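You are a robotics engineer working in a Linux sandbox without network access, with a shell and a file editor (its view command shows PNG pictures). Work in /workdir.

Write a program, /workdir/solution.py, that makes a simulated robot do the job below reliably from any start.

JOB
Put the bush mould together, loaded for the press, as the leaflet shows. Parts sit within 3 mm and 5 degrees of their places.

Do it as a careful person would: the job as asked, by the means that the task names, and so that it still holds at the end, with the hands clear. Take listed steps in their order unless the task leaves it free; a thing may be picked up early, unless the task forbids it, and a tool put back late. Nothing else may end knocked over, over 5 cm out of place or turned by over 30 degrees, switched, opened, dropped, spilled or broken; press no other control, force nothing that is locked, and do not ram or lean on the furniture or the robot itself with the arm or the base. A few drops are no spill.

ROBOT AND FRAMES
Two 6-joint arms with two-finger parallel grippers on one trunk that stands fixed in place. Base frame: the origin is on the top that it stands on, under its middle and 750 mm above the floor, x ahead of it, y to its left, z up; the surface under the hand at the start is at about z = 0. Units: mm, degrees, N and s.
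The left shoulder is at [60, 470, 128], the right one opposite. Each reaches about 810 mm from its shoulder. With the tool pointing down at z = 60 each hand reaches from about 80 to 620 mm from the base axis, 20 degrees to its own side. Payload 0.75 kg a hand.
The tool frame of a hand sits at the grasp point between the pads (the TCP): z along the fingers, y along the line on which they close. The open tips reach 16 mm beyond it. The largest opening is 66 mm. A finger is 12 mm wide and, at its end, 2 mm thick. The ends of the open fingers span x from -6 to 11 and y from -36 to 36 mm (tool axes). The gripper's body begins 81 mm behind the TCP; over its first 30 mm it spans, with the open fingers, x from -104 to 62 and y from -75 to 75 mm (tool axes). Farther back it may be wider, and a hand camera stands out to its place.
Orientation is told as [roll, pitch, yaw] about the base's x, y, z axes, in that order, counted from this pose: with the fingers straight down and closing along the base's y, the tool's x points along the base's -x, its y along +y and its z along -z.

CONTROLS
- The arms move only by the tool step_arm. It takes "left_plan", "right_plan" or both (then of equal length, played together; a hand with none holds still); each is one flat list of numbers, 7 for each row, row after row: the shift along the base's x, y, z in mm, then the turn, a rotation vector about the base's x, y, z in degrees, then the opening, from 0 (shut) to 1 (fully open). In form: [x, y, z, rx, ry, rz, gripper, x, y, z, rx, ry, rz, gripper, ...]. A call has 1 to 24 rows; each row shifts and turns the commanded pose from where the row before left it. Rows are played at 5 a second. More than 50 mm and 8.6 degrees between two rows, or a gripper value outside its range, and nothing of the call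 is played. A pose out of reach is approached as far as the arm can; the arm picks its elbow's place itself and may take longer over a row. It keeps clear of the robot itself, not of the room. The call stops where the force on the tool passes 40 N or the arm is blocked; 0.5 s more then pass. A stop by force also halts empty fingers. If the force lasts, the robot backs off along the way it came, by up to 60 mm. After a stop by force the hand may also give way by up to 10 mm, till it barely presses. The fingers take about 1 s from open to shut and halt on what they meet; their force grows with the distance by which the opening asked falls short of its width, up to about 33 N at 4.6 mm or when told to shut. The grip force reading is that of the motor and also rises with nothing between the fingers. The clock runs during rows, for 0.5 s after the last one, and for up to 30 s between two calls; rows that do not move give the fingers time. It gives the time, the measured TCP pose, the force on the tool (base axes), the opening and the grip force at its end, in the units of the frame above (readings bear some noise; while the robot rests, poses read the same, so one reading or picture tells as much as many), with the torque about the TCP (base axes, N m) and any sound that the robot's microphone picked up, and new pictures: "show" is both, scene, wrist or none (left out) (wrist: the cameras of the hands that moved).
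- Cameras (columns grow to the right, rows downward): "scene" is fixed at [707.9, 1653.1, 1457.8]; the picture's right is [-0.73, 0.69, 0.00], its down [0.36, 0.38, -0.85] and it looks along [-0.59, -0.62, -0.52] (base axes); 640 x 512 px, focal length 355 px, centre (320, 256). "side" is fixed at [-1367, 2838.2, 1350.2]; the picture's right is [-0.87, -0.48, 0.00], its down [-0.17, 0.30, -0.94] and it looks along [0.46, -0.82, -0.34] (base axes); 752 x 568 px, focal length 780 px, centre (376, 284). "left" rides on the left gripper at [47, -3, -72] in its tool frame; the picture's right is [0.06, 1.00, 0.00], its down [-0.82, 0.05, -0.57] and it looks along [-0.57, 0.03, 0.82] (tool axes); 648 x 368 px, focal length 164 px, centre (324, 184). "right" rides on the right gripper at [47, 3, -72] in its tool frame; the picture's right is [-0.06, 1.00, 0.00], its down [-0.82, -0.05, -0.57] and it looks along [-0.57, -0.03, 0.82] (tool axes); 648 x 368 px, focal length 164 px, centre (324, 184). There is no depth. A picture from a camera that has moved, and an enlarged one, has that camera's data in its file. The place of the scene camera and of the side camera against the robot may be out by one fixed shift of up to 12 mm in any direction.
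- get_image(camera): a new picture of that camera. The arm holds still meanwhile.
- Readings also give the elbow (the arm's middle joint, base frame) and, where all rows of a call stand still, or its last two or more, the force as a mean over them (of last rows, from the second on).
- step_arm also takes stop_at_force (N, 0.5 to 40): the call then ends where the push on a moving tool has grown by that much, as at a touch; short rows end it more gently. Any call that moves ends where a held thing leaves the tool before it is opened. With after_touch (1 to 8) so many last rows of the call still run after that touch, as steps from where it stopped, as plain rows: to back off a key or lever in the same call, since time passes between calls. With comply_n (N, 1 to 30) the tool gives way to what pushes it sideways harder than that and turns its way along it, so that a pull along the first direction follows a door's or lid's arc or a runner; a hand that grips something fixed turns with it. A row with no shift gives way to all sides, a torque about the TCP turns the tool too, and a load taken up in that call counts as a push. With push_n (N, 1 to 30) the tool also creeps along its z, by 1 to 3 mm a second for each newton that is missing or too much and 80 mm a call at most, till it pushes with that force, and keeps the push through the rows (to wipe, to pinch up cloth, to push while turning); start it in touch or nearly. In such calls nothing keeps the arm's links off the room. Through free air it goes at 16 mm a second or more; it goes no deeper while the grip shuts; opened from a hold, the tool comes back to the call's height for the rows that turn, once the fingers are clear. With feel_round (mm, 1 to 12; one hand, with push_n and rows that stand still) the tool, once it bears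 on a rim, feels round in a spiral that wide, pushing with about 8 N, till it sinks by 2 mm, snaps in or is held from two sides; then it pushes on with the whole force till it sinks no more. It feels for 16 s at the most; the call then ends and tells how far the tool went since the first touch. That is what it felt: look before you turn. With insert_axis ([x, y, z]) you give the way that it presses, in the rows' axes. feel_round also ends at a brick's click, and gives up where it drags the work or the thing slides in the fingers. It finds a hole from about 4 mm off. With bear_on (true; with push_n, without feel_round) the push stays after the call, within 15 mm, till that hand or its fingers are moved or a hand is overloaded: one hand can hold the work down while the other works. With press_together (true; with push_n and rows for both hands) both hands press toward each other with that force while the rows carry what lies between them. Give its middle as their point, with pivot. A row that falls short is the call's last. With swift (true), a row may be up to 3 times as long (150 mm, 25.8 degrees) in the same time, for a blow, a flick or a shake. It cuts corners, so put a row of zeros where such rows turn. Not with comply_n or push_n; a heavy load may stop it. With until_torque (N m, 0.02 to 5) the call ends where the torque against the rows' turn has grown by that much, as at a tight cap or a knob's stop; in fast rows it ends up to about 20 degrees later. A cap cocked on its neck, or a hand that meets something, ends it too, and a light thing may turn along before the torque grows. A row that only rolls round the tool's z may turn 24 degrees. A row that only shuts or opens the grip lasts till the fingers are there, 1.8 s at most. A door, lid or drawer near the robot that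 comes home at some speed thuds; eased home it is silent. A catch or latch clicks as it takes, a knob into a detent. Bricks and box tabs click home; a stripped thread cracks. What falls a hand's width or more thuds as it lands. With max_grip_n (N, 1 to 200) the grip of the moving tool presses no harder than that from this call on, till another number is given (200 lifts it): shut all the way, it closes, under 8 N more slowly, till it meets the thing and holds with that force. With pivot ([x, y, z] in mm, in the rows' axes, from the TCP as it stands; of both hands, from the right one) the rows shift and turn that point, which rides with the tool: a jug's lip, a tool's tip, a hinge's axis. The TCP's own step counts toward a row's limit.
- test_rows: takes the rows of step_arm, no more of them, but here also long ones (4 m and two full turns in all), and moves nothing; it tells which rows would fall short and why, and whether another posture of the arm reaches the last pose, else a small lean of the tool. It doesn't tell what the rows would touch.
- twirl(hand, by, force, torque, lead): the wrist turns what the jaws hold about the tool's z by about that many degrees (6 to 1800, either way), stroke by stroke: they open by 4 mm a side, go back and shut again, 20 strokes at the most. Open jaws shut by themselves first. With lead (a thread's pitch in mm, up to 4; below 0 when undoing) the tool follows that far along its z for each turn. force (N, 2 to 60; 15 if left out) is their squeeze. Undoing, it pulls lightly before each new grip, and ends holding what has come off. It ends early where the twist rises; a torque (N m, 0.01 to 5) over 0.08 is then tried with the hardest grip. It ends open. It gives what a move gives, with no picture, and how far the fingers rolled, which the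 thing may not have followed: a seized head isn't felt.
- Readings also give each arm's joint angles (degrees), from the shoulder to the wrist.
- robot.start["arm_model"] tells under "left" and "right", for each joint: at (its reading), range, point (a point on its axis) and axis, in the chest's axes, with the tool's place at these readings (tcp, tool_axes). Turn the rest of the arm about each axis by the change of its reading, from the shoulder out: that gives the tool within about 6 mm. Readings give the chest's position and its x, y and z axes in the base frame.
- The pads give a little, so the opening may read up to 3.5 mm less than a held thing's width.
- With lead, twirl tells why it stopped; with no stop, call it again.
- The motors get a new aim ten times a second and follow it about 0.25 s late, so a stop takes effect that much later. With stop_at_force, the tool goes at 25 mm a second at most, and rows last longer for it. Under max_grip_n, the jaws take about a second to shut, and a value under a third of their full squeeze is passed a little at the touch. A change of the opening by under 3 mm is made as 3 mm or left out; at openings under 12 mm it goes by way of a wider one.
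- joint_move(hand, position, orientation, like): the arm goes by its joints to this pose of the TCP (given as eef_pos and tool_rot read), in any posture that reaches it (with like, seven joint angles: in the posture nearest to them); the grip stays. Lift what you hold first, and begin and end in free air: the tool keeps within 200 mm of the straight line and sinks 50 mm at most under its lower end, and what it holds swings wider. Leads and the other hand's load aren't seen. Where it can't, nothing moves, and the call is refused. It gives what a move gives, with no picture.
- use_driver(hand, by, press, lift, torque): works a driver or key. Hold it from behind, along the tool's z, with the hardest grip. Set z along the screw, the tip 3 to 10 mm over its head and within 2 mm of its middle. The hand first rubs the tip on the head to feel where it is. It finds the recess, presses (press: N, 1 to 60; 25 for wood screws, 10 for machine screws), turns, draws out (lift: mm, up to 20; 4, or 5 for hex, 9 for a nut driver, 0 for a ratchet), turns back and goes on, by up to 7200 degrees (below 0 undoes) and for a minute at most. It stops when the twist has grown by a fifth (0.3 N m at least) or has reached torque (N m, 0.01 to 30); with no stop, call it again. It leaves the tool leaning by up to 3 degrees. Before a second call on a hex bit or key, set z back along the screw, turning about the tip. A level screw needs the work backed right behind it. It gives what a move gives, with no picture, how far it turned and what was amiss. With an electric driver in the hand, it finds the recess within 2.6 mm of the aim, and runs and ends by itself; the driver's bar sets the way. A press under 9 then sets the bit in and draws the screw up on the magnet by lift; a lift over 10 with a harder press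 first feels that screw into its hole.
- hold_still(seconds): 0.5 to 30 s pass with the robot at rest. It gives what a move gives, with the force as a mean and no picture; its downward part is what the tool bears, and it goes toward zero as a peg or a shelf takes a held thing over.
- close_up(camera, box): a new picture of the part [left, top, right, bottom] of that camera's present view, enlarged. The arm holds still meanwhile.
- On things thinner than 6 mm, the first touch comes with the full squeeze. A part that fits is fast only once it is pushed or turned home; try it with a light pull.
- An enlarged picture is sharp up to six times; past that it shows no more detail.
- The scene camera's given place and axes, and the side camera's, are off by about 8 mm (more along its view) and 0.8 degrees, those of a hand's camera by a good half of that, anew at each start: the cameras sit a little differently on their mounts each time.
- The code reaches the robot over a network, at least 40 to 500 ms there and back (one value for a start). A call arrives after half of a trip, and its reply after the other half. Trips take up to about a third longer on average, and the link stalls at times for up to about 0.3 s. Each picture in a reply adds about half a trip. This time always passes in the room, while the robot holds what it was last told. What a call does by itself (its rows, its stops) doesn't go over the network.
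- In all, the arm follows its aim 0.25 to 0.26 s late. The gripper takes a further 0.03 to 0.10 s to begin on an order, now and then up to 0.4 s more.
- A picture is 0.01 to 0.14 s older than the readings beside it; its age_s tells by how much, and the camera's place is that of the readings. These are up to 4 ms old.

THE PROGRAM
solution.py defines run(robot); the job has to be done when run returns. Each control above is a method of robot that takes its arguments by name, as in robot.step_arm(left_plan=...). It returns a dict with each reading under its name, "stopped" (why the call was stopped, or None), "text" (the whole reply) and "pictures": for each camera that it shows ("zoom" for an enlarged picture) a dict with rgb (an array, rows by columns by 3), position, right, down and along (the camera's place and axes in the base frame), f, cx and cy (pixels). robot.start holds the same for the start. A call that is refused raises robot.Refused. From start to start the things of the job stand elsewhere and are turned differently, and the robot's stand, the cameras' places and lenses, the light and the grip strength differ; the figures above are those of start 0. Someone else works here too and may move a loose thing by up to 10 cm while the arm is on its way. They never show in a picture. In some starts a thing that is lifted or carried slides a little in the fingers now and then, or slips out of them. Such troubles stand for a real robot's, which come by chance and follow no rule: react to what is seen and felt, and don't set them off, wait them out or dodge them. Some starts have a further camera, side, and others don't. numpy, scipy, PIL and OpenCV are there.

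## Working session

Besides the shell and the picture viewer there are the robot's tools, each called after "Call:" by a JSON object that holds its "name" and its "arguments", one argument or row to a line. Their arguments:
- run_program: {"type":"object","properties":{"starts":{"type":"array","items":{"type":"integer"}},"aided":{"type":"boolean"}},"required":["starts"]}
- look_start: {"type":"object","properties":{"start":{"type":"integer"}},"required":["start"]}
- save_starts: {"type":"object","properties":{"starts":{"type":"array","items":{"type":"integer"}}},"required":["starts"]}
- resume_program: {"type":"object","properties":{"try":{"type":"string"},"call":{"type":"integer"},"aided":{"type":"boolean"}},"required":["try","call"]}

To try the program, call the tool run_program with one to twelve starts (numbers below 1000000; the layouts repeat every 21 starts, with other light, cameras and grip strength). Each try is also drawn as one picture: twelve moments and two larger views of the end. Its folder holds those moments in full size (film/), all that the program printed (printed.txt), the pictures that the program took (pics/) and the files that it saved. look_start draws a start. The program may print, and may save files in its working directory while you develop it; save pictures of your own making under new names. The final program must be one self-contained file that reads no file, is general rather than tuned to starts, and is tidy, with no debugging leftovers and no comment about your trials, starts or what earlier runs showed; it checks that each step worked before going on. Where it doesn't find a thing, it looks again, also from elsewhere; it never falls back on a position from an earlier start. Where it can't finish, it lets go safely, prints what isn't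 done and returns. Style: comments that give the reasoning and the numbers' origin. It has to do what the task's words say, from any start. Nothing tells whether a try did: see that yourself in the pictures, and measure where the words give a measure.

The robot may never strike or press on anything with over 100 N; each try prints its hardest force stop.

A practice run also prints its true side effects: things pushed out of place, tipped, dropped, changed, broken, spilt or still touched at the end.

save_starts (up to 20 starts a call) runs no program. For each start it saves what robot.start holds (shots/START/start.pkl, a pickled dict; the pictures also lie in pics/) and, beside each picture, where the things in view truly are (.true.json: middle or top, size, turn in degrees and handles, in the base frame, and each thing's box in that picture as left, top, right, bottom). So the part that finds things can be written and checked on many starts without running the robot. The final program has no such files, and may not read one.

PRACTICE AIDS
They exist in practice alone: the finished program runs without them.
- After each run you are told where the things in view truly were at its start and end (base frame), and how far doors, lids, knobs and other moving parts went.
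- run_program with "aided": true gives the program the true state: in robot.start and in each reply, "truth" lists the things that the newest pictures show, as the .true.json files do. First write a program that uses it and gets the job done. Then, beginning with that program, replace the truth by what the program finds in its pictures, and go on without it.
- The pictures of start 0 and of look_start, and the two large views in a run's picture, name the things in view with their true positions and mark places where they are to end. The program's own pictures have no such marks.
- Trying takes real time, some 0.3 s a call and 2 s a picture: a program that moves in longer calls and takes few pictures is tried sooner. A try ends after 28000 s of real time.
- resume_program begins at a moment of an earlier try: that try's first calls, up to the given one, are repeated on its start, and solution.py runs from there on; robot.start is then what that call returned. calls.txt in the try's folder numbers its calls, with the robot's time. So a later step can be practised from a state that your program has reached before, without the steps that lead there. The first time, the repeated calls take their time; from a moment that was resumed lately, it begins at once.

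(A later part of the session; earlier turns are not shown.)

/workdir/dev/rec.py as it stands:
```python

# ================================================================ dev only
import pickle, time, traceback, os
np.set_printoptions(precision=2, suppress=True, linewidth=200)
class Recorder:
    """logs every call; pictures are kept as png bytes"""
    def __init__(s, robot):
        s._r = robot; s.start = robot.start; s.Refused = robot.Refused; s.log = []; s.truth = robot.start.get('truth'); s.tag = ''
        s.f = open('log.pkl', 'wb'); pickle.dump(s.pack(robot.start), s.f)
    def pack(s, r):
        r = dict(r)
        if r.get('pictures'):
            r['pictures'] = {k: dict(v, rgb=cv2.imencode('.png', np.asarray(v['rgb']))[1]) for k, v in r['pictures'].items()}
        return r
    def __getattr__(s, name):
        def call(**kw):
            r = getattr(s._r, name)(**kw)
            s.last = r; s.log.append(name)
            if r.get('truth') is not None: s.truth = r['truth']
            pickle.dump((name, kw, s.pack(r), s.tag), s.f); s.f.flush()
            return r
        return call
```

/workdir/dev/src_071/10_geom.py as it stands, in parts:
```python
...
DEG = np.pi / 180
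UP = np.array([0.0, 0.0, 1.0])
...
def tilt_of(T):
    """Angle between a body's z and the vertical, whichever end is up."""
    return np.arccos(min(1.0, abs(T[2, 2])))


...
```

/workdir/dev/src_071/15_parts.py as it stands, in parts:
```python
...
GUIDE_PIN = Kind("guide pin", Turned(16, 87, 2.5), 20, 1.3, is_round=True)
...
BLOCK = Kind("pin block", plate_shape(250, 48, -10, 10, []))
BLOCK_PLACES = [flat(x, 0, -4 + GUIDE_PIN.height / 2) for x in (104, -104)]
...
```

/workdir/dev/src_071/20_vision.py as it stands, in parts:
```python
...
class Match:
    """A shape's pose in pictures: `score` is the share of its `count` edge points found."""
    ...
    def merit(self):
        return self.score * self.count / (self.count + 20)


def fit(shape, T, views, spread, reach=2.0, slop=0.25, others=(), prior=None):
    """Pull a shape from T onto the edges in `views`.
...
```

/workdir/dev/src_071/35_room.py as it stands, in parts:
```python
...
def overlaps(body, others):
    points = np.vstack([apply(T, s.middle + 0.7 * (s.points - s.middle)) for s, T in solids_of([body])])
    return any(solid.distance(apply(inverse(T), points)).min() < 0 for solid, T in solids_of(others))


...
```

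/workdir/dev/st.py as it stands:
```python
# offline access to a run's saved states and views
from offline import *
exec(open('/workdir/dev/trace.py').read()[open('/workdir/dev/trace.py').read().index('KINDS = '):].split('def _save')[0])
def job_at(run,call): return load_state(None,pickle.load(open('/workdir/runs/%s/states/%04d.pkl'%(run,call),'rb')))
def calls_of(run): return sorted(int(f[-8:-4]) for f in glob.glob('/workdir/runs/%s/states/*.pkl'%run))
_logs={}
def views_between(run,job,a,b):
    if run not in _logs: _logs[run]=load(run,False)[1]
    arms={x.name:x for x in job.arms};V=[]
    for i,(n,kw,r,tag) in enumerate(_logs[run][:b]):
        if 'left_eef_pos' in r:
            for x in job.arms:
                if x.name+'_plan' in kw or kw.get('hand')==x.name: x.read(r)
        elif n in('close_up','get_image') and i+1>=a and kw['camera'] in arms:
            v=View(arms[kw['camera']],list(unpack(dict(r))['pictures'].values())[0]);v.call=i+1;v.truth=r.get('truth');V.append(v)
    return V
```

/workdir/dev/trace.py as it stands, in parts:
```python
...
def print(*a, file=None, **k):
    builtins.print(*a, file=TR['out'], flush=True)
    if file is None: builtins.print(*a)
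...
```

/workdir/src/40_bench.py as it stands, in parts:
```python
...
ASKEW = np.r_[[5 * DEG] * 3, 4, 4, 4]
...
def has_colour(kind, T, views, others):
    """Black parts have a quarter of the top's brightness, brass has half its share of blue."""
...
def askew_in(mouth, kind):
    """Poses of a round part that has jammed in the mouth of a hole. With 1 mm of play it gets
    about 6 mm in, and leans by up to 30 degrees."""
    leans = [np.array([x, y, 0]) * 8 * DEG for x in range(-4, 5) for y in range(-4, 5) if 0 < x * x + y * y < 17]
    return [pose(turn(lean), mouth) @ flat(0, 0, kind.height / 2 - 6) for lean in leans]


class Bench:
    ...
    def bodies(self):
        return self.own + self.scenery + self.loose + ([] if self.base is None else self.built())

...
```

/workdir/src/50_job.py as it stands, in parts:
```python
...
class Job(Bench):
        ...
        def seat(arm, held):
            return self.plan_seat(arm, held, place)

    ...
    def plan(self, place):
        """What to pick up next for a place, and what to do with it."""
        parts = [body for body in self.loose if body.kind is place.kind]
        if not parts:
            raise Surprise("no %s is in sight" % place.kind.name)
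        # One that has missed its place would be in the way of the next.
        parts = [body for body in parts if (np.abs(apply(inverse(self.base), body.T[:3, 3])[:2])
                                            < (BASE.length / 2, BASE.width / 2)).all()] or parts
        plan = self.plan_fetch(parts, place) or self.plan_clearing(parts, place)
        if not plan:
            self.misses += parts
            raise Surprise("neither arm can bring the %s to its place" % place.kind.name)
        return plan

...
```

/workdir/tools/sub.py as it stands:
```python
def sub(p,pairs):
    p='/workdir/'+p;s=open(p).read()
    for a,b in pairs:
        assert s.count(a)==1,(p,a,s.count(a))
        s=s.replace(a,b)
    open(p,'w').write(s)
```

```bash
cd /workdir/dev; cat > an54.py <<'E'
# merit of the best askew match where nothing is askew
import os
os.environ['OMP_NUM_THREADS']=os.environ['OPENBLAS_NUM_THREADS']='1'
from st import *
import st, multiprocessing as mp
def one(run):
    out=[]
    try: cs=calls_of(run)
    except Exception: return out
    for c,nx in zip(cs,cs[1:]+[10**6]):
        try: job=job_at(run,c)
        except Exception: continue
        pl=job.to_do[0]
        if job.stock_known or not pl.kind.is_round or pl.body or len(job.scenery)==0 or any(a.held for a in job.arms) and 0: continue
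        V=[v for v in views_between(run,job,c,min(nx,c+45))]
        # survey pictures come in pairs
        V=[v for v in V if any(abs(w.call-v.call)==1 for w in V)][:20]
        if len(V)<12: continue
        job.loose=[]; known=job.bodies(); kind=pl.kind; seat=job.base@pl.T; t=time.time()
        def top(starts):
            ms=sorted((fit(kind.shape,T,V,ASKEW,2.5,.7,known) for T in starts),key=Match.merit,reverse=True)
            ms=[m for m in ms[:12] if has_colour(kind,m.T,V,known)]
            return (round(ms[0].merit(),2),round(tilt_of(ms[0].T)/DEG),ms[0].T[:3,3].round().tolist()) if ms else None
        r=[top(askew_in(seat[:3,3]+(pl.entry-kind.height/2)*UP,kind))]
        if kind is GUIDE_PIN:
            for b in job.scenery:
                if b.kind is BLOCK: r+=[top(askew_in((*(b.T@p)[:2,3],20),kind)) for p in BLOCK_PLACES]
        out.append('%s %d %s %s %s %.0fs'%(run,c,kind.name,'F' if pl.fetched else '-',r,time.time()-t))
    st._logs.clear()
    return out
if __name__=='__main__':
    runs=sorted(os.path.basename(os.path.dirname(f)) for f in glob.glob('/workdir/runs/*/states') if int(os.path.basename(os.path.dirname(f))[:3])>=25 and os.path.exists(os.path.dirname(f)+'/log.pkl'))
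    with mp.Pool(2) as P:
        for o in P.imap(one,runs):
            for l in o: print(l,flush=True)
E
timeout 560 python3 an54.py > /tmp/an54.txt 2>&1; wc -l /tmp/an54.txt; cut -c1-170 /tmp/an54.txt | head -70
```

```text
25 /tmp/an54.txt
025_start25 280 inner tube - [None] 2s
025_start27 238 inner tube - [None] 3s
026_start31 0 inner tube - [None] 1s
027_start37 271 inner tube - [None] 2s
027_start39 344 outer shell - [(0.29, 20, [308.0, -6.0, 52.0])] 2s
062_start422 85 guide pin F [(0.23, 24, [298.0, -136.0, 59.0]), (0.75, 3, [440.0, 110.0, 53.0]), (0.77, 4, [441.0, -98.0, 50.0])] 4s
064_start422 2 core pin - [(0.24, 36, [301.0, 20.0, 40.0])] 1s
065_start400 247 core pin - [(0.31, 29, [286.0, 24.0, 40.0])] 1s
065_start400 343 core pin F [(0.33, 27, [283.0, 20.0, 33.0])] 1s
065_start400 489 inner tube - [None] 3s
065_start400 574 inner tube F [None] 1s
065_start417 222 core pin - [(0.3, 36, [305.0, 54.0, 36.0])] 1s
065_start417 402 inner tube - [None] 2s
066_start400 211 core pin - [(0.32, 28, [286.0, 24.0, 40.0])] 2s
066_start400 331 inner tube - [None] 2s
066_start400 521 outer shell - [(0.34, 24, [287.0, 20.0, 52.0])] 2s
066_start400 574 outer shell F [(0.26, 26, [284.0, 16.0, 55.0])] 3s
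066_start411 251 core pin - [(0.29, 24, [297.0, 73.0, 40.0])] 2s
066_start411 415 inner tube - [None] 1s
066_start411 628 outer shell - [(0.33, 25, [290.0, 70.0, 51.0])] 2s
066_start417 216 core pin - [(0.31, 33, [306.0, 53.0, 37.0])] 1s
066_start417 386 inner tube - [None] 3s
066_start417 441 inner tube F [None] 2s
066_start417 643 outer shell - [(0.28, 14, [305.0, 48.0, 49.0])] 2s
068_start507 46 inner tube - [None] 3s
```

```bash
cd /workdir/tools; python3 - <<'E'
from sub import sub
sub('src/50_job.py',[('''            self.misses += parts
''','''            self.misses += [body for body in parts if not overlaps(body, self.misses)]
''')])
E
cd /workdir; sed -n '178,187p' runs/071_start609/calls.txt; sed -n '627,638p' runs/072_start614/calls.txt; cat > solution.py <<'E'
def run(robot):
    print(robot.start.get("text", "")[:900])
    for c in ("left", "right"): robot.get_image(camera=c)
    robot.close_up(camera="scene", box=[120, 60, 480, 348])
E
```

```text
178 348.9 s step_arm
179 349.1 s close_up
180 351.3 s step_arm
181 352.6 s step_arm
182 354.1 s step_arm
183 355.4 s step_arm
184 356.7 s step_arm
185 362.3 s step_arm
186 364.2 s step_arm
187 364.4 s close_up
627 1150.0 s step_arm
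628 1150.2 s close_up
629 1152.9 s step_arm
630 1154.2 s step_arm
631 1155.5 s step_arm
632 1156.9 s step_arm
633 1158.0 s step_arm
634 1159.6 s step_arm
635 1161.1 s step_arm
636 1166.7 s step_arm
637 1170.5 s step_arm
638 1170.7 s close_up
```

Call:
{"name": "resume_program", "arguments": {
  "try": "071_start609",
  "call": 185
}}

```text
start 609: the program ran to its end; ended at 363 s after 3 calls; force stops 0; side effects: none; picture: runs/074_start609/film.png
truly, at the start (base frame, mm): mould base middle [268.0, -50.0, 12.0], turned -80.0 degrees; guide pin middle [410.0, 88.0, 50.0], turned -94.0 degrees; guide pin middle [396.0, -119.0, 50.0], turned -94.0 degrees; core pin middle [470.0, -133.0, 20.0], turned -92.0 degrees; inner tube middle [340.0, 299.0, 12.0], turned -71.0 degrees; outer shell middle [485.0, 271.0, 12.0], turned -179.0 degrees; core pin middle [460.0, -8.0, 20.0], turned 69.0 degrees; inner tube middle [297.0, 267.0, 12.0], turned -11.0 degrees; outer shell middle [276.0, 205.0, 12.0], turned 104.0 degrees; core pin middle [139.0, -224.0, 20.0], turned 111.0 degrees; inner tube middle [245.0, 309.0, 12.0], turned 106.0 degrees; outer shell middle [151.0, 333.0, 12.0], turned 77.0 degrees; cavity plate middle [136.0, -80.0, 12.0], turned -77.0 degrees; pot plate middle [337.0, -285.0, 10.0], turned -90.0 degrees; rubber charge middle [354.0, 251.0, 6.0], turned 177.0 degrees; rubber charge middle [366.0, 162.0, 6.0], turned -98.0 degrees
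truly, at the end (base frame, mm): mould base middle [268.0, -50.0, 12.0], turned -80.0 degrees; guide pin middle [253.0, 35.0, 51.0], turned -113.0 degrees; guide pin middle [283.0, -134.0, 51.0], turned -89.0 degrees; core pin middle [276.0, -96.0, 27.0], turned 142.0 degrees; inner tube middle [340.0, 299.0, 12.0], turned -71.0 degrees; outer shell middle [485.0, 271.0, 12.0], turned -179.0 degrees; core pin middle [460.0, -8.0, 20.0], turned 69.0 degrees; inner tube middle [297.0, 267.0, 12.0], turned -11.0 degrees; outer shell middle [276.0, 205.0, 12.0], turned 104.0 degrees; core pin middle [268.0, -50.0, 27.0], turned 105.0 degrees; inner tube middle [245.0, 309.0, 12.0], turned 106.0 degrees; outer shell middle [151.0, 333.0, 12.0], turned 77.0 degrees; cavity plate middle [136.0, -80.0, 12.0], turned -77.0 degrees; pot plate middle [337.0, -285.0, 10.0], turned -90.0 degrees; rubber charge middle [354.0, 251.0, 6.0], turned 177.0 degrees; rubber charge middle [366.0, 162.0, 6.0], turned -98.0 degrees
time_s: 362.3
left_eef_pos: [223.4, 380.4, 220.4]
left_tool_rot: [-0.9, 1.1, 0.6]
left_contact_force: [-0.3, 0.0, 0.7]
left_wrist_torque: [-0.02, 0.01, 0.01]
left_opening: 26.0
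left_grasp_force: 0.0
left_joint angles: [27.3, -32.7, 0.0, 121.3, 1.4, 92.0, 27.9]
left_elbow: [-38.9, 521.0, 413.0]
right_eef_pos: [394.9, -78.2, 202.0]
right_tool_rot: [-4.1, -25.8, 31.9]
right_contact_force: [5.9, 7.0, 2.3]
right_wrist_torque: [-0.13, 0.11, -0.07]
right_opening: 66.0
right_grasp_force: 0.1
right_joint angles: [54.7, 15.9, 0.0, 77.7, -15.0, 64.7, 27.5]
right_elbow: [141.1, -355.8, 400.1]
right joints allow a turn about the tool's z of: [140.0, -200.0]
chest position: [0.3, -0.0, 127.9]
chest axes: [[1.0, 0.0, 0.0], [0.0, 1.0, 0.0], [0.0, 0.0, 1.0]]
head pan, tilt: [-4.8, 55.8]
```

Call:
{"name": "resume_program", "arguments": {
  "try": "071_start609",
  "call": 184
}}

```text
start 609: the program ran to its end; ended at 358 s after 3 calls; force stops 0; side effects: none; picture: runs/075_start609/film.png
truly, at the start (base frame, mm): mould base middle [268.0, -50.0, 12.0], turned -80.0 degrees; guide pin middle [410.0, 88.0, 50.0], turned -94.0 degrees; guide pin middle [396.0, -119.0, 50.0], turned -94.0 degrees; core pin middle [470.0, -133.0, 20.0], turned -92.0 degrees; inner tube middle [340.0, 299.0, 12.0], turned -71.0 degrees; outer shell middle [485.0, 271.0, 12.0], turned -179.0 degrees; core pin middle [460.0, -8.0, 20.0], turned 69.0 degrees; inner tube middle [297.0, 267.0, 12.0], turned -11.0 degrees; outer shell middle [276.0, 205.0, 12.0], turned 104.0 degrees; core pin middle [139.0, -224.0, 20.0], turned 111.0 degrees; inner tube middle [245.0, 309.0, 12.0], turned 106.0 degrees; outer shell middle [151.0, 333.0, 12.0], turned 77.0 degrees; cavity plate middle [136.0, -80.0, 12.0], turned -77.0 degrees; pot plate middle [337.0, -285.0, 10.0], turned -90.0 degrees; rubber charge middle [354.0, 251.0, 6.0], turned 177.0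 degrees; rubber charge middle [366.0, 162.0, 6.0], turned -98.0 degrees
truly, at the end (base frame, mm): mould base middle [268.0, -50.0, 12.0], turned -80.0 degrees; guide pin middle [253.0, 35.0, 51.0], turned -113.0 degrees; guide pin middle [283.0, -134.0, 51.0], turned -89.0 degrees; core pin middle [276.0, -96.0, 27.0], turned 142.0 degrees; inner tube middle [340.0, 299.0, 12.0], turned -71.0 degrees; outer shell middle [485.0, 271.0, 12.0], turned -179.0 degrees; core pin middle [460.0, -8.0, 20.0], turned 69.0 degrees; inner tube middle [297.0, 267.0, 12.0], turned -11.0 degrees; outer shell middle [276.0, 205.0, 12.0], turned 104.0 degrees; core pin middle [268.0, -50.0, 27.0], turned 105.0 degrees; inner tube middle [245.0, 309.0, 12.0], turned 106.0 degrees; outer shell middle [151.0, 333.0, 12.0], turned 77.0 degrees; cavity plate middle [136.0, -80.0, 12.0], turned -77.0 degrees; pot plate middle [337.0, -285.0, 10.0], turned -90.0 degrees; rubber charge middle [354.0, 251.0, 6.0], turned 177.0 degrees; rubber charge middle [366.0, 162.0, 6.0], turned -98.0 degrees
time_s: 356.7
left_eef_pos: [223.4, 380.4, 220.4]
left_tool_rot: [-0.9, 1.1, 0.6]
left_contact_force: [-0.3, 0.0, 0.7]
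left_mean force: [-0.08, 0.02, -0.03]
left_wrist_torque: [0.01, 0.02, 0.01]
left_opening: 26.0
left_grasp_force: 0.0
left_joint angles: [27.3, -32.7, 0.0, 121.3, 1.4, 92.0, 27.9]
left_elbow: [-38.9, 521.0, 413.0]
right_eef_pos: [458.8, 6.2, 49.5]
right_tool_rot: [-3.8, -13.9, 47.3]
right_contact_force: [9.4, 12.6, -1.0]
right_mean force: [10.44, 13.33, 0.09]
right_wrist_torque: [-0.14, 0.07, -0.01]
right_opening: 21.5
right_grasp_force: 0.1
right_joint angles: [51.6, 52.8, 0.0, 40.8, -5.0, 73.0, 5.6]
right_elbow: [230.9, -254.1, 262.0]
right joints allow a turn about the tool's z of: [170.0, -180.0]
chest position: [0.3, -0.0, 127.9]
chest axes: [[1.0, 0.0, 0.0], [0.0, 1.0, 0.0], [0.0, 0.0, 1.0]]
head pan, tilt: [-4.8, 55.8]
```

Call:
{"name": "resume_program", "arguments": {
  "try": "072_start614",
  "call": 636
}}

```text
start 614: the program ran to its end; ended at 1168 s after 3 calls; force stops 0; side effects: none; picture: runs/076_start614/film.png
truly, at the start (base frame, mm): mould base middle [253.0, 15.0, 12.0], turned -80.0 degrees; guide pin middle [401.0, 129.0, 50.0], turned -98.0 degrees; guide pin middle [374.0, -78.0, 50.0], turned -98.0 degrees; core pin middle [138.0, 38.0, 20.0], turned -85.0 degrees; inner tube middle [247.0, 179.0, 12.0], turned -112.0 degrees; outer shell middle [92.0, 253.0, 12.0], turned -21.0 degrees; core pin middle [316.0, 209.0, 20.0], turned 167.0 degrees; inner tube middle [294.0, 354.0, 12.0], turned 122.0 degrees; outer shell middle [402.0, 247.0, 12.0], turned -98.0 degrees; core pin middle [513.0, -276.0, 20.0], turned -139.0 degrees; inner tube middle [272.0, 223.0, 12.0], turned -98.0 degrees; outer shell middle [259.0, 285.0, 12.0], turned 79.0 degrees; cavity plate middle [98.0, -190.0, 12.0], turned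 -107.0 degrees; pot plate middle [239.0, -270.0, 10.0], turned -70.0 degrees; rubber charge middle [37.0, 320.0, 6.0], turned 173.0 degrees; rubber charge middle [90.0, 163.0, 6.0], turned 103.0 degrees
truly, at the end (base frame, mm): mould base middle [253.0, 15.0, 12.0], turned -80.0 degrees; guide pin middle [239.0, 100.0, 51.0], turned -103.0 degrees; guide pin middle [268.0, -70.0, 51.0], turned -81.0 degrees; core pin middle [253.0, 15.0, 27.0], turned -91.0 degrees; inner tube middle [245.0, 62.0, 36.0], turned -128.0 degrees; outer shell middle [261.0, -31.0, 36.0], turned -26.0 degrees; core pin middle [261.0, -31.0, 27.0], turned 109.0 degrees; inner tube middle [253.0, 16.0, 36.0], turned 71.0 degrees; outer shell middle [246.0, 61.0, 36.0], turned -156.0 degrees; core pin middle [245.0, 62.0, 27.0], turned -85.0 degrees; inner tube middle [261.0, -31.0, 36.0], turned -133.0 degrees; outer shell middle [254.0, 15.0, 36.0], turned 58.0 degrees; cavity plate middle [253.0, 15.0, 36.0], turned -80.0 degrees; pot plate middle [253.0, 15.0, 58.0], turned 100.0 degrees; rubber charge middle [152.0, 0.0, 6.0], turned 150.0 degrees; rubber charge middle [257.0, -14.0, 58.0], turned 100.0 degrees
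time_s: 1166.7
left_eef_pos: [267.7, 41.8, 173.3]
left_tool_rot: [9.0, 3.4, -78.5]
left_contact_force: [4.1, -10.0, 3.4]
left_wrist_torque: [0.17, 0.01, 0.01]
left_opening: 65.8
left_grasp_force: 0.2
left_joint angles: [68.1, 25.0, 0.0, 65.8, -9.5, 90.9, -10.7]
left_elbow: [127.0, 302.1, 375.0]
right_eef_pos: [223.1, -381.3, 221.5]
right_tool_rot: [1.0, 1.5, -0.6]
right_contact_force: [0.3, 0.7, -0.6]
right_wrist_torque: [-0.03, -0.01, 0.01]
right_opening: 65.7
right_grasp_force: 0.0
right_joint angles: [26.8, -32.6, 0.0, 121.0, 1.7, 92.5, 27.4]
right_elbow: [-39.1, -520.0, 413.1]
left joints allow a turn about the tool's z of: [160.0, -180.0]
chest position: [0.1, 0.1, 128.0]
chest axes: [[1.0, 0.0, 0.0], [0.0, 1.0, 0.0], [0.0, 0.0, 1.0]]
head pan, tilt: [-4.6, 62.3]
```

```bash
cd /workdir; sed -n '615,628p' runs/072_start614/calls.txt | tr '\n' ';'; sed -n '/^def climb/,$p' src/35_room.py
```

```text
615 1116.9 s close_up;616 1124.1 s step_arm;617 1124.4 s close_up;618 1126.5 s step_arm;619 1127.8 s step_arm;620 1129.2 s step_arm;621 1130.5 s step_arm;622 1131.8 s step_arm;623 1133.8 s step_arm;624 1140.5 s step_arm;625 1142.6 s step_arm;626 1148.7 s step_arm;627 1150.0 s step_arm;628 1150.2 s close_up;def climb(arm, q, room):
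    """Joint readings straight up from q until `room(q)` is ample, or the reach ends."""
    path = [q]
    while room(path[-1]) < ROOMY + 2 and len(path) < 18:
        q = arm.solve(shifted(arm.tool(path[0]), 8 * len(path) * UP), path[-1])
        if q is None:
            break
        path.append(q)
    return path


def way(arm, start, goal, room):
    """Corners of a joint move that keeps `room(q)` mm clear: direct, else higher or nearer.

    Lifting at the shoulder and bending the elbow never leave the reach; the wrist makes up
    for both, so the tool keeps its lean.
    """
    def bent(q, lift, bend):
        change = np.array([0, -lift - 0.6 * bend, bend, 0, lift - 0.4 * bend, 0]) * DEG
        return np.clip(q + change, *arm.limits)

    needed, ways = min(ROOMY, room(start) - 1.5, room(goal) - 1.5), []
    for lift, bend in itertools.product((0, 5, 10, 16, 24), (0, 25, 50, -25)):
        corners = [bent(start, lift, 0), bent(0.8 * start + 0.2 * goal, lift, bend),
                   bent(0.2 * start + 0.8 * goal, lift, bend), bent(goal, lift, 0), goal]
        ways.append((min(room(q) for q in arm.timed(corners, 14, start)), corners))
        if ways[-1][0] >= needed:
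            break
    clear, corners = max(ways, key=lambda w: w[0])
    if clear < min(needed, 6):
        raise Trouble("the %s arm finds no free way" % arm.name)
    return corners
```

Call:
{"name": "resume_program", "arguments": {
  "try": "072_start614",
  "call": 625
}}

```text
start 614: the program ran to its end; ended at 1144 s after 3 calls; force stops 0; side effects: bm charge0 is still touched; bm charge0 does not stay where it was left; picture: runs/077_start614/film.png
truly, at the start (base frame, mm): mould base middle [253.0, 15.0, 12.0], turned -80.0 degrees; guide pin middle [401.0, 129.0, 50.0], turned -98.0 degrees; guide pin middle [374.0, -78.0, 50.0], turned -98.0 degrees; core pin middle [138.0, 38.0, 20.0], turned -85.0 degrees; inner tube middle [247.0, 179.0, 12.0], turned -112.0 degrees; outer shell middle [92.0, 253.0, 12.0], turned -21.0 degrees; core pin middle [316.0, 209.0, 20.0], turned 167.0 degrees; inner tube middle [294.0, 354.0, 12.0], turned 122.0 degrees; outer shell middle [402.0, 247.0, 12.0], turned -98.0 degrees; core pin middle [513.0, -276.0, 20.0], turned -139.0 degrees; inner tube middle [272.0, 223.0, 12.0], turned -98.0 degrees; outer shell middle [259.0, 285.0, 12.0], turned 79.0 degrees; cavity plate middle [98.0, -190.0, 12.0], turned -107.0 degrees; pot plate middle [239.0, -270.0, 10.0], turned -70.0 degrees; rubber charge middle [37.0, 320.0, 6.0], turned 173.0 degrees; rubber charge middle [90.0, 163.0, 6.0], turned 103.0 degrees
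truly, at the end (base frame, mm): mould base middle [253.0, 15.0, 12.0], turned -80.0 degrees; guide pin middle [239.0, 100.0, 51.0], turned -103.0 degrees; guide pin middle [268.0, -70.0, 51.0], turned -81.0 degrees; core pin middle [253.0, 15.0, 27.0], turned -91.0 degrees; inner tube middle [245.0, 62.0, 36.0], turned -128.0 degrees; outer shell middle [261.0, -31.0, 36.0], turned -26.0 degrees; core pin middle [261.0, -31.0, 27.0], turned 109.0 degrees; inner tube middle [253.0, 16.0, 36.0], turned 71.0 degrees; outer shell middle [246.0, 61.0, 36.0], turned -156.0 degrees; core pin middle [245.0, 62.0, 27.0], turned -85.0 degrees; inner tube middle [261.0, -31.0, 36.0], turned -133.0 degrees; outer shell middle [254.0, 15.0, 36.0], turned 58.0 degrees; cavity plate middle [253.0, 15.0, 36.0], turned -80.0 degrees; pot plate middle [253.0, 15.0, 58.0], turned 100.0 degrees; rubber charge middle [152.0, -3.0, 62.0], turned 150.0 degrees; rubber charge middle [257.0, -14.0, 58.0], turned 100.0 degrees
time_s: 1142.6
left_eef_pos: [146.8, -1.7, 75.8]
left_tool_rot: [-5.3, 20.1, -123.7]
left_contact_force: [0.2, -1.5, 3.6]
left_mean force: [0.35, -1.79, 2.38]
left_wrist_torque: [0.11, -0.04, 0.04]
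left_opening: 49.9
left_grasp_force: 14.8
left_joint angles: [83.2, 42.4, 0.0, 56.5, -8.9, 99.9, -39.7]
left_elbow: [89.1, 225.2, 309.1]
right_eef_pos: [223.0, -381.4, 221.3]
right_tool_rot: [1.0, 1.6, -0.6]
right_contact_force: [-0.6, 0.0, 0.5]
right_mean force: [0.14, 0.05, 0.02]
right_wrist_torque: [0.02, -0.01, 0.0]
right_opening: 65.7
right_grasp_force: 0.0
right_joint angles: [26.8, -32.5, 0.0, 121.0, 1.6, 92.5, 27.4]
right_elbow: [-39.2, -520.0, 412.9]
left joints allow a turn about the tool's z of: [130.0, -210.0]
chest position: [0.1, 0.1, 128.0]
chest axes: [[1.0, 0.0, 0.0], [0.0, 1.0, 0.0], [0.0, 0.0, 1.0]]
head pan, tilt: [-4.6, 62.3]
```

```bash
cd /workdir; ls; cat build.sh; diff -r dev/src_071 src; wc -l src/*
```

```text
build.sh
dev
drag.sh
pics
resume.sh
runs
shots
solution.py
src
start0
tools
#!/bin/bash
# build.sh            -> final solution ; build.sh TAIL -> dev build
cd /workdir
if [ -z "$1" ]; then cat src/[0-9]*.py > solution.py; else cat src/[0-9]*.py dev/rec.py dev/trace.py dev/tail_$1.py > solution.py; fi
python3 -m py_compile solution.py && rm -rf __pycache__ && wc -l solution.py
diff -r dev/src_071/40_bench.py src/40_bench.py
7a8
> ASKEW = np.r_[[5 * DEG] * 3, 4, 4, 4]
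15a17,20
> def is_askew(T):
>     return 3 * DEG < tilt_of(T) < 45 * DEG
> 
> 
37a43,49
> def askew_in(mouth, kind):
>     """Poses of a round part that has jammed in the mouth of a hole. With 1 mm of play it gets
>     about 6 mm in, and leans by up to 30 degrees."""
>     leans = [np.array([x, y, 0]) * 8 * DEG for x in range(-4, 5) for y in range(-4, 5) if 0 < x * x + y * y < 17]
>     return [pose(turn(lean), mouth) @ flat(0, 0, kind.height / 2 - 6) for lean in leans]
> 
> 
176c188
<         matches = [fit(kind.shape, T, views, LYING_FLAT, reach, 0.7, known)
---
>         matches = [fit(kind.shape, T, views, ASKEW if is_askew(T) else LYING_FLAT, reach, 0.7, known)
207,209c219,223
<         seat, heights = self.base @ place.T, [] if place.kind is CHARGE else np.arange(5, place.entry, 5)
<         return (self.recognise(place.kind, [seat @ flat(x, 0) for x in (0, 6, -6)], views, 1, sunk=True, enough=0.37)
<                 or self.recognise(place.kind, [shifted(seat, z * UP) for z in heights], views, 1, sunk=True))
---
>         kind, seat = place.kind, self.base @ place.T
>         raised = [shifted(seat, z * UP) for z in np.arange(5, place.entry, 5)] * (kind is not CHARGE)
>         askew = askew_in(seat[:3, 3] + (place.entry - kind.height / 2) * UP, kind) * kind.is_round
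>         return (self.recognise(kind, [seat @ flat(x, 0) for x in (0, 6, -6)], views, 1, sunk=True, enough=0.37)
>                 or self.recognise(kind, raised + askew, views, 1, sunk=True))
240c254,257
<                 self.loose += self.recognise(kind, starts, views, missing(kind), sunk=True)
---
>                 askew = [T for start in starts for T in askew_in((*start[:2, 3], BLOCK.height), kind)]
>                 for poses in (starts, askew):
>                     if missing(kind):
>                         self.loose += self.recognise(kind, poses, views, missing(kind), sunk=True)
diff -r dev/src_071/50_job.py src/50_job.py
184a185,186
>                     # The hand comes straight down, so it needs level jaws to get round a leaning part.
>                     ease -= 60 * max(0, abs(tool[2, 1]) - 0.05)
235a238
>             self.misses += [body for body in parts if not overlaps(body, self.misses)]
245c248
<         spread = np.r_[0.7 * DEG, 0.7 * DEG, 10 * DEG, 10, 10, 2.5]
---
>         spread = np.r_[[(2 if is_askew(body.T) else 0.7) * DEG] * 2, 10 * DEG, 10, 10, 2.5]
    16 src/00_head.py
   308 src/10_geom.py
    84 src/15_parts.py
   209 src/20_vision.py
   331 src/30_arm.py
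    84 src/35_room.py
   283 src/40_bench.py
   702 src/50_job.py
    14 src/90_run.py
  2031 total
```

```bash
cd /workdir; ./build.sh; cp solution.py dev/final_078.py; rm -rf dev/src_078; cp -r src dev/src_078; sed -n 1,420p solution.py
```

```text
2031 solution.py
"""Put the bush mould together as its leaflet shows.

The parts have under a millimetre of play, while the arms' readings are off by several. So the
hands' cameras first calibrate the arms on the mould base, then survey the bench. Each part is
measured before it is gripped, seen in one picture with the mould before it goes in, lowered
gently, and measured again where it sits. Whatever fails is tried again from what is then seen.
"""
import itertools

import cv2
import numpy as np
from scipy.fft import fft2, ifft2
from scipy.optimize import least_squares, lsq_linear
from scipy.spatial import ConvexHull
from scipy.spatial.transform import Rotation

# ---------------------------------------------------------------- poses (4 x 4, mm, radians)

DEG = np.pi / 180
UP = np.array([0.0, 0.0, 1.0])
FINGERS_DOWN = np.diag([-1.0, 1.0, -1.0])


class Trouble(Exception):
    """A step didn't work; the message says what was seen or felt."""


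class Surprise(Trouble):
    """Things don't stand as they were last seen, so the bench has to be looked over again."""


def turn(vector):
    return cv2.Rodrigues(np.array(vector, float))[0]


def pose(R=np.eye(3), p=(0, 0, 0)):
    T = np.eye(4)
    T[:3, :3], T[:3, 3] = R, p
    return T


def flat(x, y, z=0.0, yaw=0.0):
    return pose(turn(yaw * UP), (x, y, z))


def inverse(T):
    return pose(T[:3, :3].T, -T[:3, :3].T @ T[:3, 3])


def apply(T, points):
    return np.asarray(points, float) @ T[:3, :3].T + T[:3, 3]


def nudge(T, x):
    """T turned about its own origin by x[:3] and shifted by x[3:], both in the outer axes."""
    return pose(turn(x[:3]) @ T[:3, :3], T[:3, 3] + x[3:])


def shifted(T, shift):
    return pose(T[:3, :3], T[:3, 3] + shift)


def gap(A, B):
    """The nudge that takes B to A."""
    R = Rotation.from_matrix(A[:3, :3] @ B[:3, :3].T)
    return np.r_[R.as_rotvec(), A[:3, 3] - B[:3, 3]]


def norm(v):
    return float(np.linalg.norm(v))


def unit(v):
    return v / np.maximum(np.linalg.norm(v, axis=-1, keepdims=True), 1e-9)


def yaw_of(T):
    return np.arctan2(T[1, 0], T[0, 0])


def tilt_of(T):
    """Angle between a body's z and the vertical, whichever end is up."""
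    return np.arccos(min(1.0, abs(T[2, 2])))


def wrap(angle, period=2 * np.pi):
    return (angle + period / 2) % period - period / 2


def facing(T, like):
    """The pose of a thing that is the same turned by 180 degrees, turned to be nearest to `like`."""
    return T if T[:3, 0] @ like[:3, 0] > 0 else T @ flat(0, 0, 0, np.pi)


def attitude(yaw, lean):
    """Tool axes: the camera looks towards `yaw`, and the fingers lean that way by `lean`."""
    return turn(yaw * UP) @ turn([0, -lean, 0]) @ FINGERS_DOWN


# ---------------------------------------------------------------- shapes

class Solid:
    """A convex body as half spaces: for lines of sight and for clearances."""

    def __init__(self, corners):
        self.corners = np.array(corners, float)
        hull = ConvexHull(self.corners)
        planes = np.unique(hull.equations.round(4), axis=0)
        self.normals, self.offsets = planes[:, :3], planes[:, 3]
        # Points every 7 mm along the hull's edges: nothing here is thin enough to slip between.
        pairs = {pair for face in hull.simplices for pair in itertools.combinations(sorted(face), 2)}
        self.points = np.unique(np.vstack([np.linspace(a, b, int(norm(b - a) / 7) + 2)
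                                           for a, b in self.corners[list(pairs)]]).round(1), axis=0)
        self.middle = (self.corners.min(0) + self.corners.max(0)) / 2
        self.radius = np.linalg.norm(self.corners - self.middle, axis=1).max()

    def distance(self, points):
        """Never more than the true distance; negative inside."""
        return (points @ self.normals.T + self.offsets).max(-1)

    def hides(self, eye, points):
        start = self.normals @ eye + self.offsets - 0.3
        slope = (points - eye) @ self.normals.T
        with np.errstate(divide="ignore", invalid="ignore"):
            t = -start / slope
        enter = np.where(slope < 0, t, 0).max(-1)
        leave = np.where(slope >= 0, t, 1).min(-1)
        # A ray counts as free over its last 2 mm, where things rest on each other.
        return enter < np.minimum(leave, 1 - 2 / np.linalg.norm(points - eye, axis=-1))


def cuboid(xs, ys, zs):
    return Solid(list(itertools.product(xs, ys, zs)))


def post(*sections):
    """The hull of level circles, each given as (x, z, radius)."""
    return Solid([(x + r * np.cos(a), r * np.sin(a), z) for x, z, r in sections for a in np.arange(12) * 30 * DEG])


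def solids_of(bodies):
    return [(solid, body.T) for body in bodies for solid in body.shape.solids]


def in_sight(eye, points, solids):
    seen = np.ones(len(points), bool)
    if not (len(points) and solids):
        return seen
    # Only solids whose bounding ball meets a ray need the full test.
    towards = np.array([T[:3, :3] @ solid.middle + T[:3, 3] for solid, T in solids]) - eye
    passing = (towards ** 2).sum(1) - np.maximum((unit(points - eye) @ towards.T).max(0), 0) ** 2
    for (solid, T), square in zip(solids, passing):
        if square < solid.radius ** 2:
            back = inverse(T)
            seen[seen] = ~solid.hides(apply(back, eye), apply(back, points[seen]))
    return seen


class Shape:
    """What a thing shows as edges in a picture, sampled about every `pitch` mm.

    A sample is a point, the edge's direction there and the outward normals of the two faces
    that meet; it is in view when either face is. Rounded edges move with the eye.
    """

    def __init__(self, pitch):
        self.pitch = pitch
        self.sharp, self.rounded = np.zeros((0, 4, 3)), np.zeros((0, 5, 3))
        self.solids = []

    def _along(self, a, b, *more):
        a, b = np.array(a, float), np.array(b, float)
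        count = max(3, int(norm(b - a) / self.pitch))
        points = a + (np.arange(count)[:, None] + 0.5) / count * (b - a)
        return np.stack(np.broadcast_arrays(points, unit(b - a), *map(np.array, more)), 1)

    def line(self, a, b, face, other):
        self.sharp = np.vstack([self.sharp, self._along(a, b, face, other)])

    def fillet(self, a, b, radius, face=(0, 0, 0), other=(0, 0, 0)):
        """A rounded edge round the axis a-b; without faces, both sides of a barrel."""
        for side in (radius, -radius):
            self.rounded = np.vstack([self.rounded, self._along(a, b, face, other, (side, 0, 0))])

    def ring(self, centre, radius, slope=0.0, other=0.0):
        """A level circle between faces whose normals lie `slope` and `other` out from +z."""
        count = int(np.clip(2 * np.pi * radius / self.pitch, 16, 60))
        a = np.arange(count) * 2 * np.pi / count
        out = np.c_[np.cos(a), np.sin(a), 0 * a]
        faces = [np.sin(s) * out + np.cos(s) * UP for s in (slope, other)]
        self.sharp = np.vstack([self.sharp, np.stack(
            [np.array(centre) + radius * out, np.cross(UP, out), *faces], 1)])

    def box(self, length, width, low, high, foot=True):
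        corners = np.array([(1, 1, 0), (1, -1, 0), (-1, -1, 0), (-1, 1, 0)]) * [length / 2, width / 2, 0]
        faces = np.array([(1, 0, 0), (0, -1, 0), (-1, 0, 0), (0, 1, 0)], float)
        for i in range(4):
            a, b = corners[i], corners[(i + 1) % 4]
            self.line(a + high * UP, b + high * UP, UP, faces[i])
            self.line(a + low * UP, a + high * UP, faces[i], faces[i - 1])
            if foot:
                self.line(a + low * UP, b + low * UP, -UP, faces[i])
        self.solids.append(cuboid((-length / 2, length / 2), (-width / 2, width / 2), (low, high)))

    def edges(self, eye):
        """Points and directions of the edges that face `eye` (in the thing's own frame)."""
        s, r = self.sharp, self.rounded
        sight = unit(eye - s[:, 0])
        facing = np.maximum((sight * s[:, 2]).sum(1), (sight * s[:, 3]).sum(1)) > 0.05
        out = unit(np.cross(r[:, 1], eye - r[:, 0])) * np.sign(r[:, 4, :1])
        radius = np.abs(r[:, 4, :1])
        # Seen from a finite distance the outline lies a little towards the eye.
        across = np.cross(np.cross(r[:, 1], eye - r[:, 0]), r[:, 1])
        out = unit(out + radius * across / ((across ** 2).sum(1, keepdims=True) + 1e-9))
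        outline = np.minimum((out * r[:, 2]).sum(1), (out * r[:, 3]).sum(1)) >= 0
        points = np.vstack([s[facing, 0], (r[:, 0] + radius * out)[outline]])
        along = np.vstack([s[facing, 1], r[outline, 1]])
        # An edge within 11 degrees of the line of sight shrinks to a few pixels and tells nothing.
        broadside = np.abs((unit(eye - points) * along).sum(1)) < 0.98
        return points[broadside], along[broadside]

    def corners(self):
        return np.vstack([solid.corners for solid in self.solids] or [self.sharp[:, 0]])


class Assembly(Shape):
    """Bodies that move as one and hide each other's edges."""

    def __init__(self, members):
        super().__init__(0)
        self.members = members

    def corners(self):
        return np.vstack([apply(body.T, body.shape.corners()) for body in self.members])

    def edges(self, eye):
        found = []
        for body in self.members:
            points, along = body.shape.edges(apply(inverse(body.T), eye))
            points, along = apply(body.T, points), along @ body.T[:3, :3].T
            seen = in_sight(eye, points, solids_of(other for other in self.members if other is not body))
            found.append((points[seen], along[seen]))
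        return (np.vstack(column) for column in zip(*found))


class Turned(Shape):
    """A pin or sleeve along z about its middle, the same at both ends."""

    def __init__(self, diameter, length, chamfer, bore=0.0):
        super().__init__(max(1.0, length / 40))
        r, h, self.bore = diameter / 2, length / 2, bore
        for end, slopes in ((1, (0, 45 * DEG, 90 * DEG)), (-1, (180 * DEG, 135 * DEG, 90 * DEG))):
            self.ring((0, 0, end * h), r - chamfer, slopes[0], slopes[1])
            self.ring((0, 0, end * (h - chamfer)), r, slopes[1], slopes[2])
            if bore:
                self.ring((0, 0, end * h), bore / 2 + chamfer, slopes[0], slopes[0])
                self.ring((0, 0, end * (h - chamfer)), bore / 2, slopes[0], slopes[0])
        self.fillet((0, 0, chamfer - h), (0, 0, h - chamfer), r)
        self.solids.append(post((0, -h, r), (0, h, r)))

    def edges(self, eye):
        """The bore's far end shows through its near one: on a black part, the clearest edge."""
        points, along = super().edges(eye)
        far = self.sharp[(np.abs(np.linalg.norm(self.sharp[:, 0, :2], axis=1) - self.bore / 2) < 0.01)
                         & (self.sharp[:, 0, 2] * eye[2] < 0)]
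        rays = eye - far[:, 0]
        near = far[:, 0] - 2 * far[:, 0, 2:] * rays / rays[:, 2:]
        far = far[np.linalg.norm(near[:, :2], axis=1) < self.bore / 2 - 0.3]
        return np.vstack([points, far[:, 0]]), np.vstack([along, far[:, 1]])


def plate_shape(length, width, low, high, holes):
    shape = Shape(3.0)
    shape.box(length, width, low, high)
    shape.pitch = 1.8
    for x, diameter in holes:
        shape.ring((x, 0, high), diameter / 2)
    return shape


def slab_shape(size, radius):
    """A block with rounded edges, about its middle."""
    shape, half = Shape(1.5), np.array(size) / 2
    for i, j, k in ((0, 1, 2), (1, 2, 0), (2, 0, 1)):
        for a, b in itertools.product((-1, 1), repeat=2):
            along, face, other = np.eye(3)[i], a * np.eye(3)[j], b * np.eye(3)[k]
            middle, reach = (face + other) * (half - radius), along * (half - radius)
            shape.fillet(middle - reach, middle + reach, radius, face, other)
    shape.solids.append(cuboid(*zip(-half, half)))
    return shape


# ---------------------------------------------------------------- the gripper, in the tool frame

MAX_OPENING = 66.0
TIP = np.array([2.9, 0.0, 14.9])    # middle between the fingertips, triangulated from pictures
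# A finger's sections as (z, half width, inner y, outer y), y counted from its tip's inner face;
# measured in side views taken by the other hand.
FINGER_SECTIONS = np.array([(16, 6, 0, 2.5), (-4, 12, 1, 11), (-24, 20, 2.5, 21),
                            (-44, 29, 3.5, 25), (-58, 29, 4, 25), (-75, 21, 4, 25)])
FINGER = Solid([(TIP[0] + side * half, y, z) for z, half, inner, outer in FINGER_SECTIONS
                for side in (-1, 1) for y in (inner, outer)])
# Behind the fingers: their rail, the camera, the housing opposite it and the wrist.
HAND = [cuboid((-35, 25), (-75, 75), (-105, -72)), cuboid((25, 62), (-15, 15), (-110, -65)),
        cuboid((-104, -35), (-25, 25), (-135, -81)), cuboid((-45, 45), (-50, 50), (-240, -105))]


def finger_frames(opening):
    """Where FINGER sits in the tool frame, and its mirror image."""
    return [pose(np.diag([1.0, side, 1.0]), (0, side * opening / 2, 0)) for side in (1, -1)]


def fingertips_shape(opening):
    """The outline of both fingertips as the hand's own camera sees it."""
    shape = Shape(1.0)
    outline = np.array([(-10.66, 2.31, -10), (-2.12, 0, 14.9), (7.92, 0, 14.9),
                        (7.92, 1.52, 14.9), (12.83, 12.71, -10)])
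    for frame in finger_frames(opening):
        points = apply(frame, outline)
        for i in (0, 1, 3):
            shape.line(points[i], points[i + 1], -UP, -UP)
    return shape


# ---------------------------------------------------------------- the kit
# Sizes are those of the kit's parts, measured in enlarged pictures to about 0.2 mm.

class Kind:
    """A sort of thing. Its frame is at its middle, z up as it sits in the mould.

    `bite` is how far down from its top the fingertips take it; `weight` is in N; `gripped` is
    the shape of a soft thing between the fingers.
    """

    def __init__(self, name, shape, bite=0.0, weight=0.0, colour=None, is_round=False, gripped=None):
        self.name, self.shape, self.bite, self.weight = name, shape, bite, weight
        self.colour, self.is_round, self.gripped = colour, is_round, gripped or shape
        self.length, self.width, self.height = np.ptp(shape.corners(), axis=0)
        self.rest = flat(0, 0, -shape.corners()[:, 2].min())


class Body:
    def __init__(self, kind, T):
        self.kind, self.shape, self.T = kind, kind.shape, T


GUIDE_X, CORE_X, CHARGE_X = (86, -86), (47, 0, -47), (28.5, -28.5)
HOLE_DEPTH, POT_DEPTH, POT = 16.5, 16.0, (119.5, 37.2)


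def holes(xs, diameter):
    return [(x, diameter) for x in xs]


def pot_plate_shape():
    shape, (x, y) = plate_shape(204, 56, -10, 10, holes(GUIDE_X, 17.4)), np.array(POT) / 2
    rim = np.array([(x, y, 10), (x, -y, 10), (-x, -y, 10), (-x, y, 10)])
    for i in range(4):
        shape.line(rim[i - 1], rim[i], UP, UP)
    shape.solids = [cuboid((-102, 102), (-28, 28), (-10, 10 - POT_DEPTH))]
    for side in (1, -1):
        shape.solids += [cuboid((side * x, side * 102), (-28, 28), (-10, 10)),
                         cuboid((-x, x), (side * y, side * 28), (-10, 10))]
    return shape


def plunger_plate_shape():
    shape = plate_shape(204, 56, 1, 11, holes(GUIDE_X, 17.4))
    shape.solids.append(cuboid((-59, 59), (-18, 18), (-11, 1)))
    return shape


def leaflet_shape():
    """An A3 sheet with a printed frame, leaning back on a prop; x points away from the reader."""
    shape, rise, front = Shape(4.0), unit(np.array([135.0, 0, 265])), (-0.89, 0, 0.45)
    for margin in (0, 8.5):
        ends = [margin * rise + (0, side * (210 - margin), 0) for side in (1, -1)]
        shape.line(*ends, front, front)
        for end in ends:
            shape.line(end, end + 250 * rise, front, front)
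    shape.solids.append(Solid([(x, y, z) for x, z in ((-3, 0), (132, 265), (193, 0)) for y in (-213, 213)]))
    return shape


def solid_shape(*solids):
    shape = Shape(0)
    shape.solids = list(solids)
    return shape


BASE = Kind("mould base", plate_shape(220, 90, -12, 12, holes(GUIDE_X, 16.9) + holes(CORE_X, 12.9)))
GUIDE_PIN = Kind("guide pin", Turned(16, 87, 2.5), 20, 1.3, is_round=True)
CORE_PIN = Kind("core pin", Turned(12, 40.5, 1.5), 16, is_round=True)
TUBE = Kind("inner tube", Turned(19, 24, 0.65, 12.6), 14, colour="brass", is_round=True)
SHELL = Kind("outer shell", Turned(36, 24, 0.85, 30.3), 9, colour="black", is_round=True)
CAVITY_PLATE = Kind("cavity plate", plate_shape(204, 56, -12, 12, holes(GUIDE_X, 17.4) + holes(CORE_X, 37.4)), 18, 4.9)
POT_PLATE = Kind("pot plate", pot_plate_shape(), 16, 4.4)
PLUNGER_PLATE = Kind("plunger plate", plunger_plate_shape(), 14, 4.4)
CHARGE = Kind("rubber charge", slab_shape((52, 29, 12), 2), 6.5, colour="black", gripped=slab_shape((52, 28.35, 12), 2))
LEAFLET = Kind("leaflet", leaflet_shape())
BLOCK = Kind("pin block", plate_shape(250, 48, -10, 10, []))
BLOCK_PLACES = [flat(x, 0, -4 + GUIDE_PIN.height / 2) for x in (104, -104)]
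MAST = Kind("mast", solid_shape(post((0, 0, 49), (0, 52, 49)), post((0, 50, 43), (0, 118, 34)),
                                post((0, 100, 24), (-150, 620, 24))))
# With the margin that the robot's own guard keeps round it, as test_rows tells it.
ARM_FOOT = Kind("arm's foot", solid_shape(post((0, 0, 112), (0, 110, 112), (0, 145, 100), (0, 185, 76), (0, 205, 40))))


# ---------------------------------------------------------------- pictures

WIDTH, HEIGHT, FOCAL = 648, 368, 163.5      # a hand camera's whole picture
FAINT = 2.5     # grey levels a pixel: an edge this steep counts half (grain is about 0.7)


class View:
    """One picture with the arm's state. Its camera pose follows the arm's calibration."""

    def __init__(self, arm, picture):
        self.arm, self.q, self.opening = arm, arm.q.copy(), arm.opening
        self.f, self.centre = picture["f"], np.array([picture["cx"], picture["cy"]]) - 0.5
```

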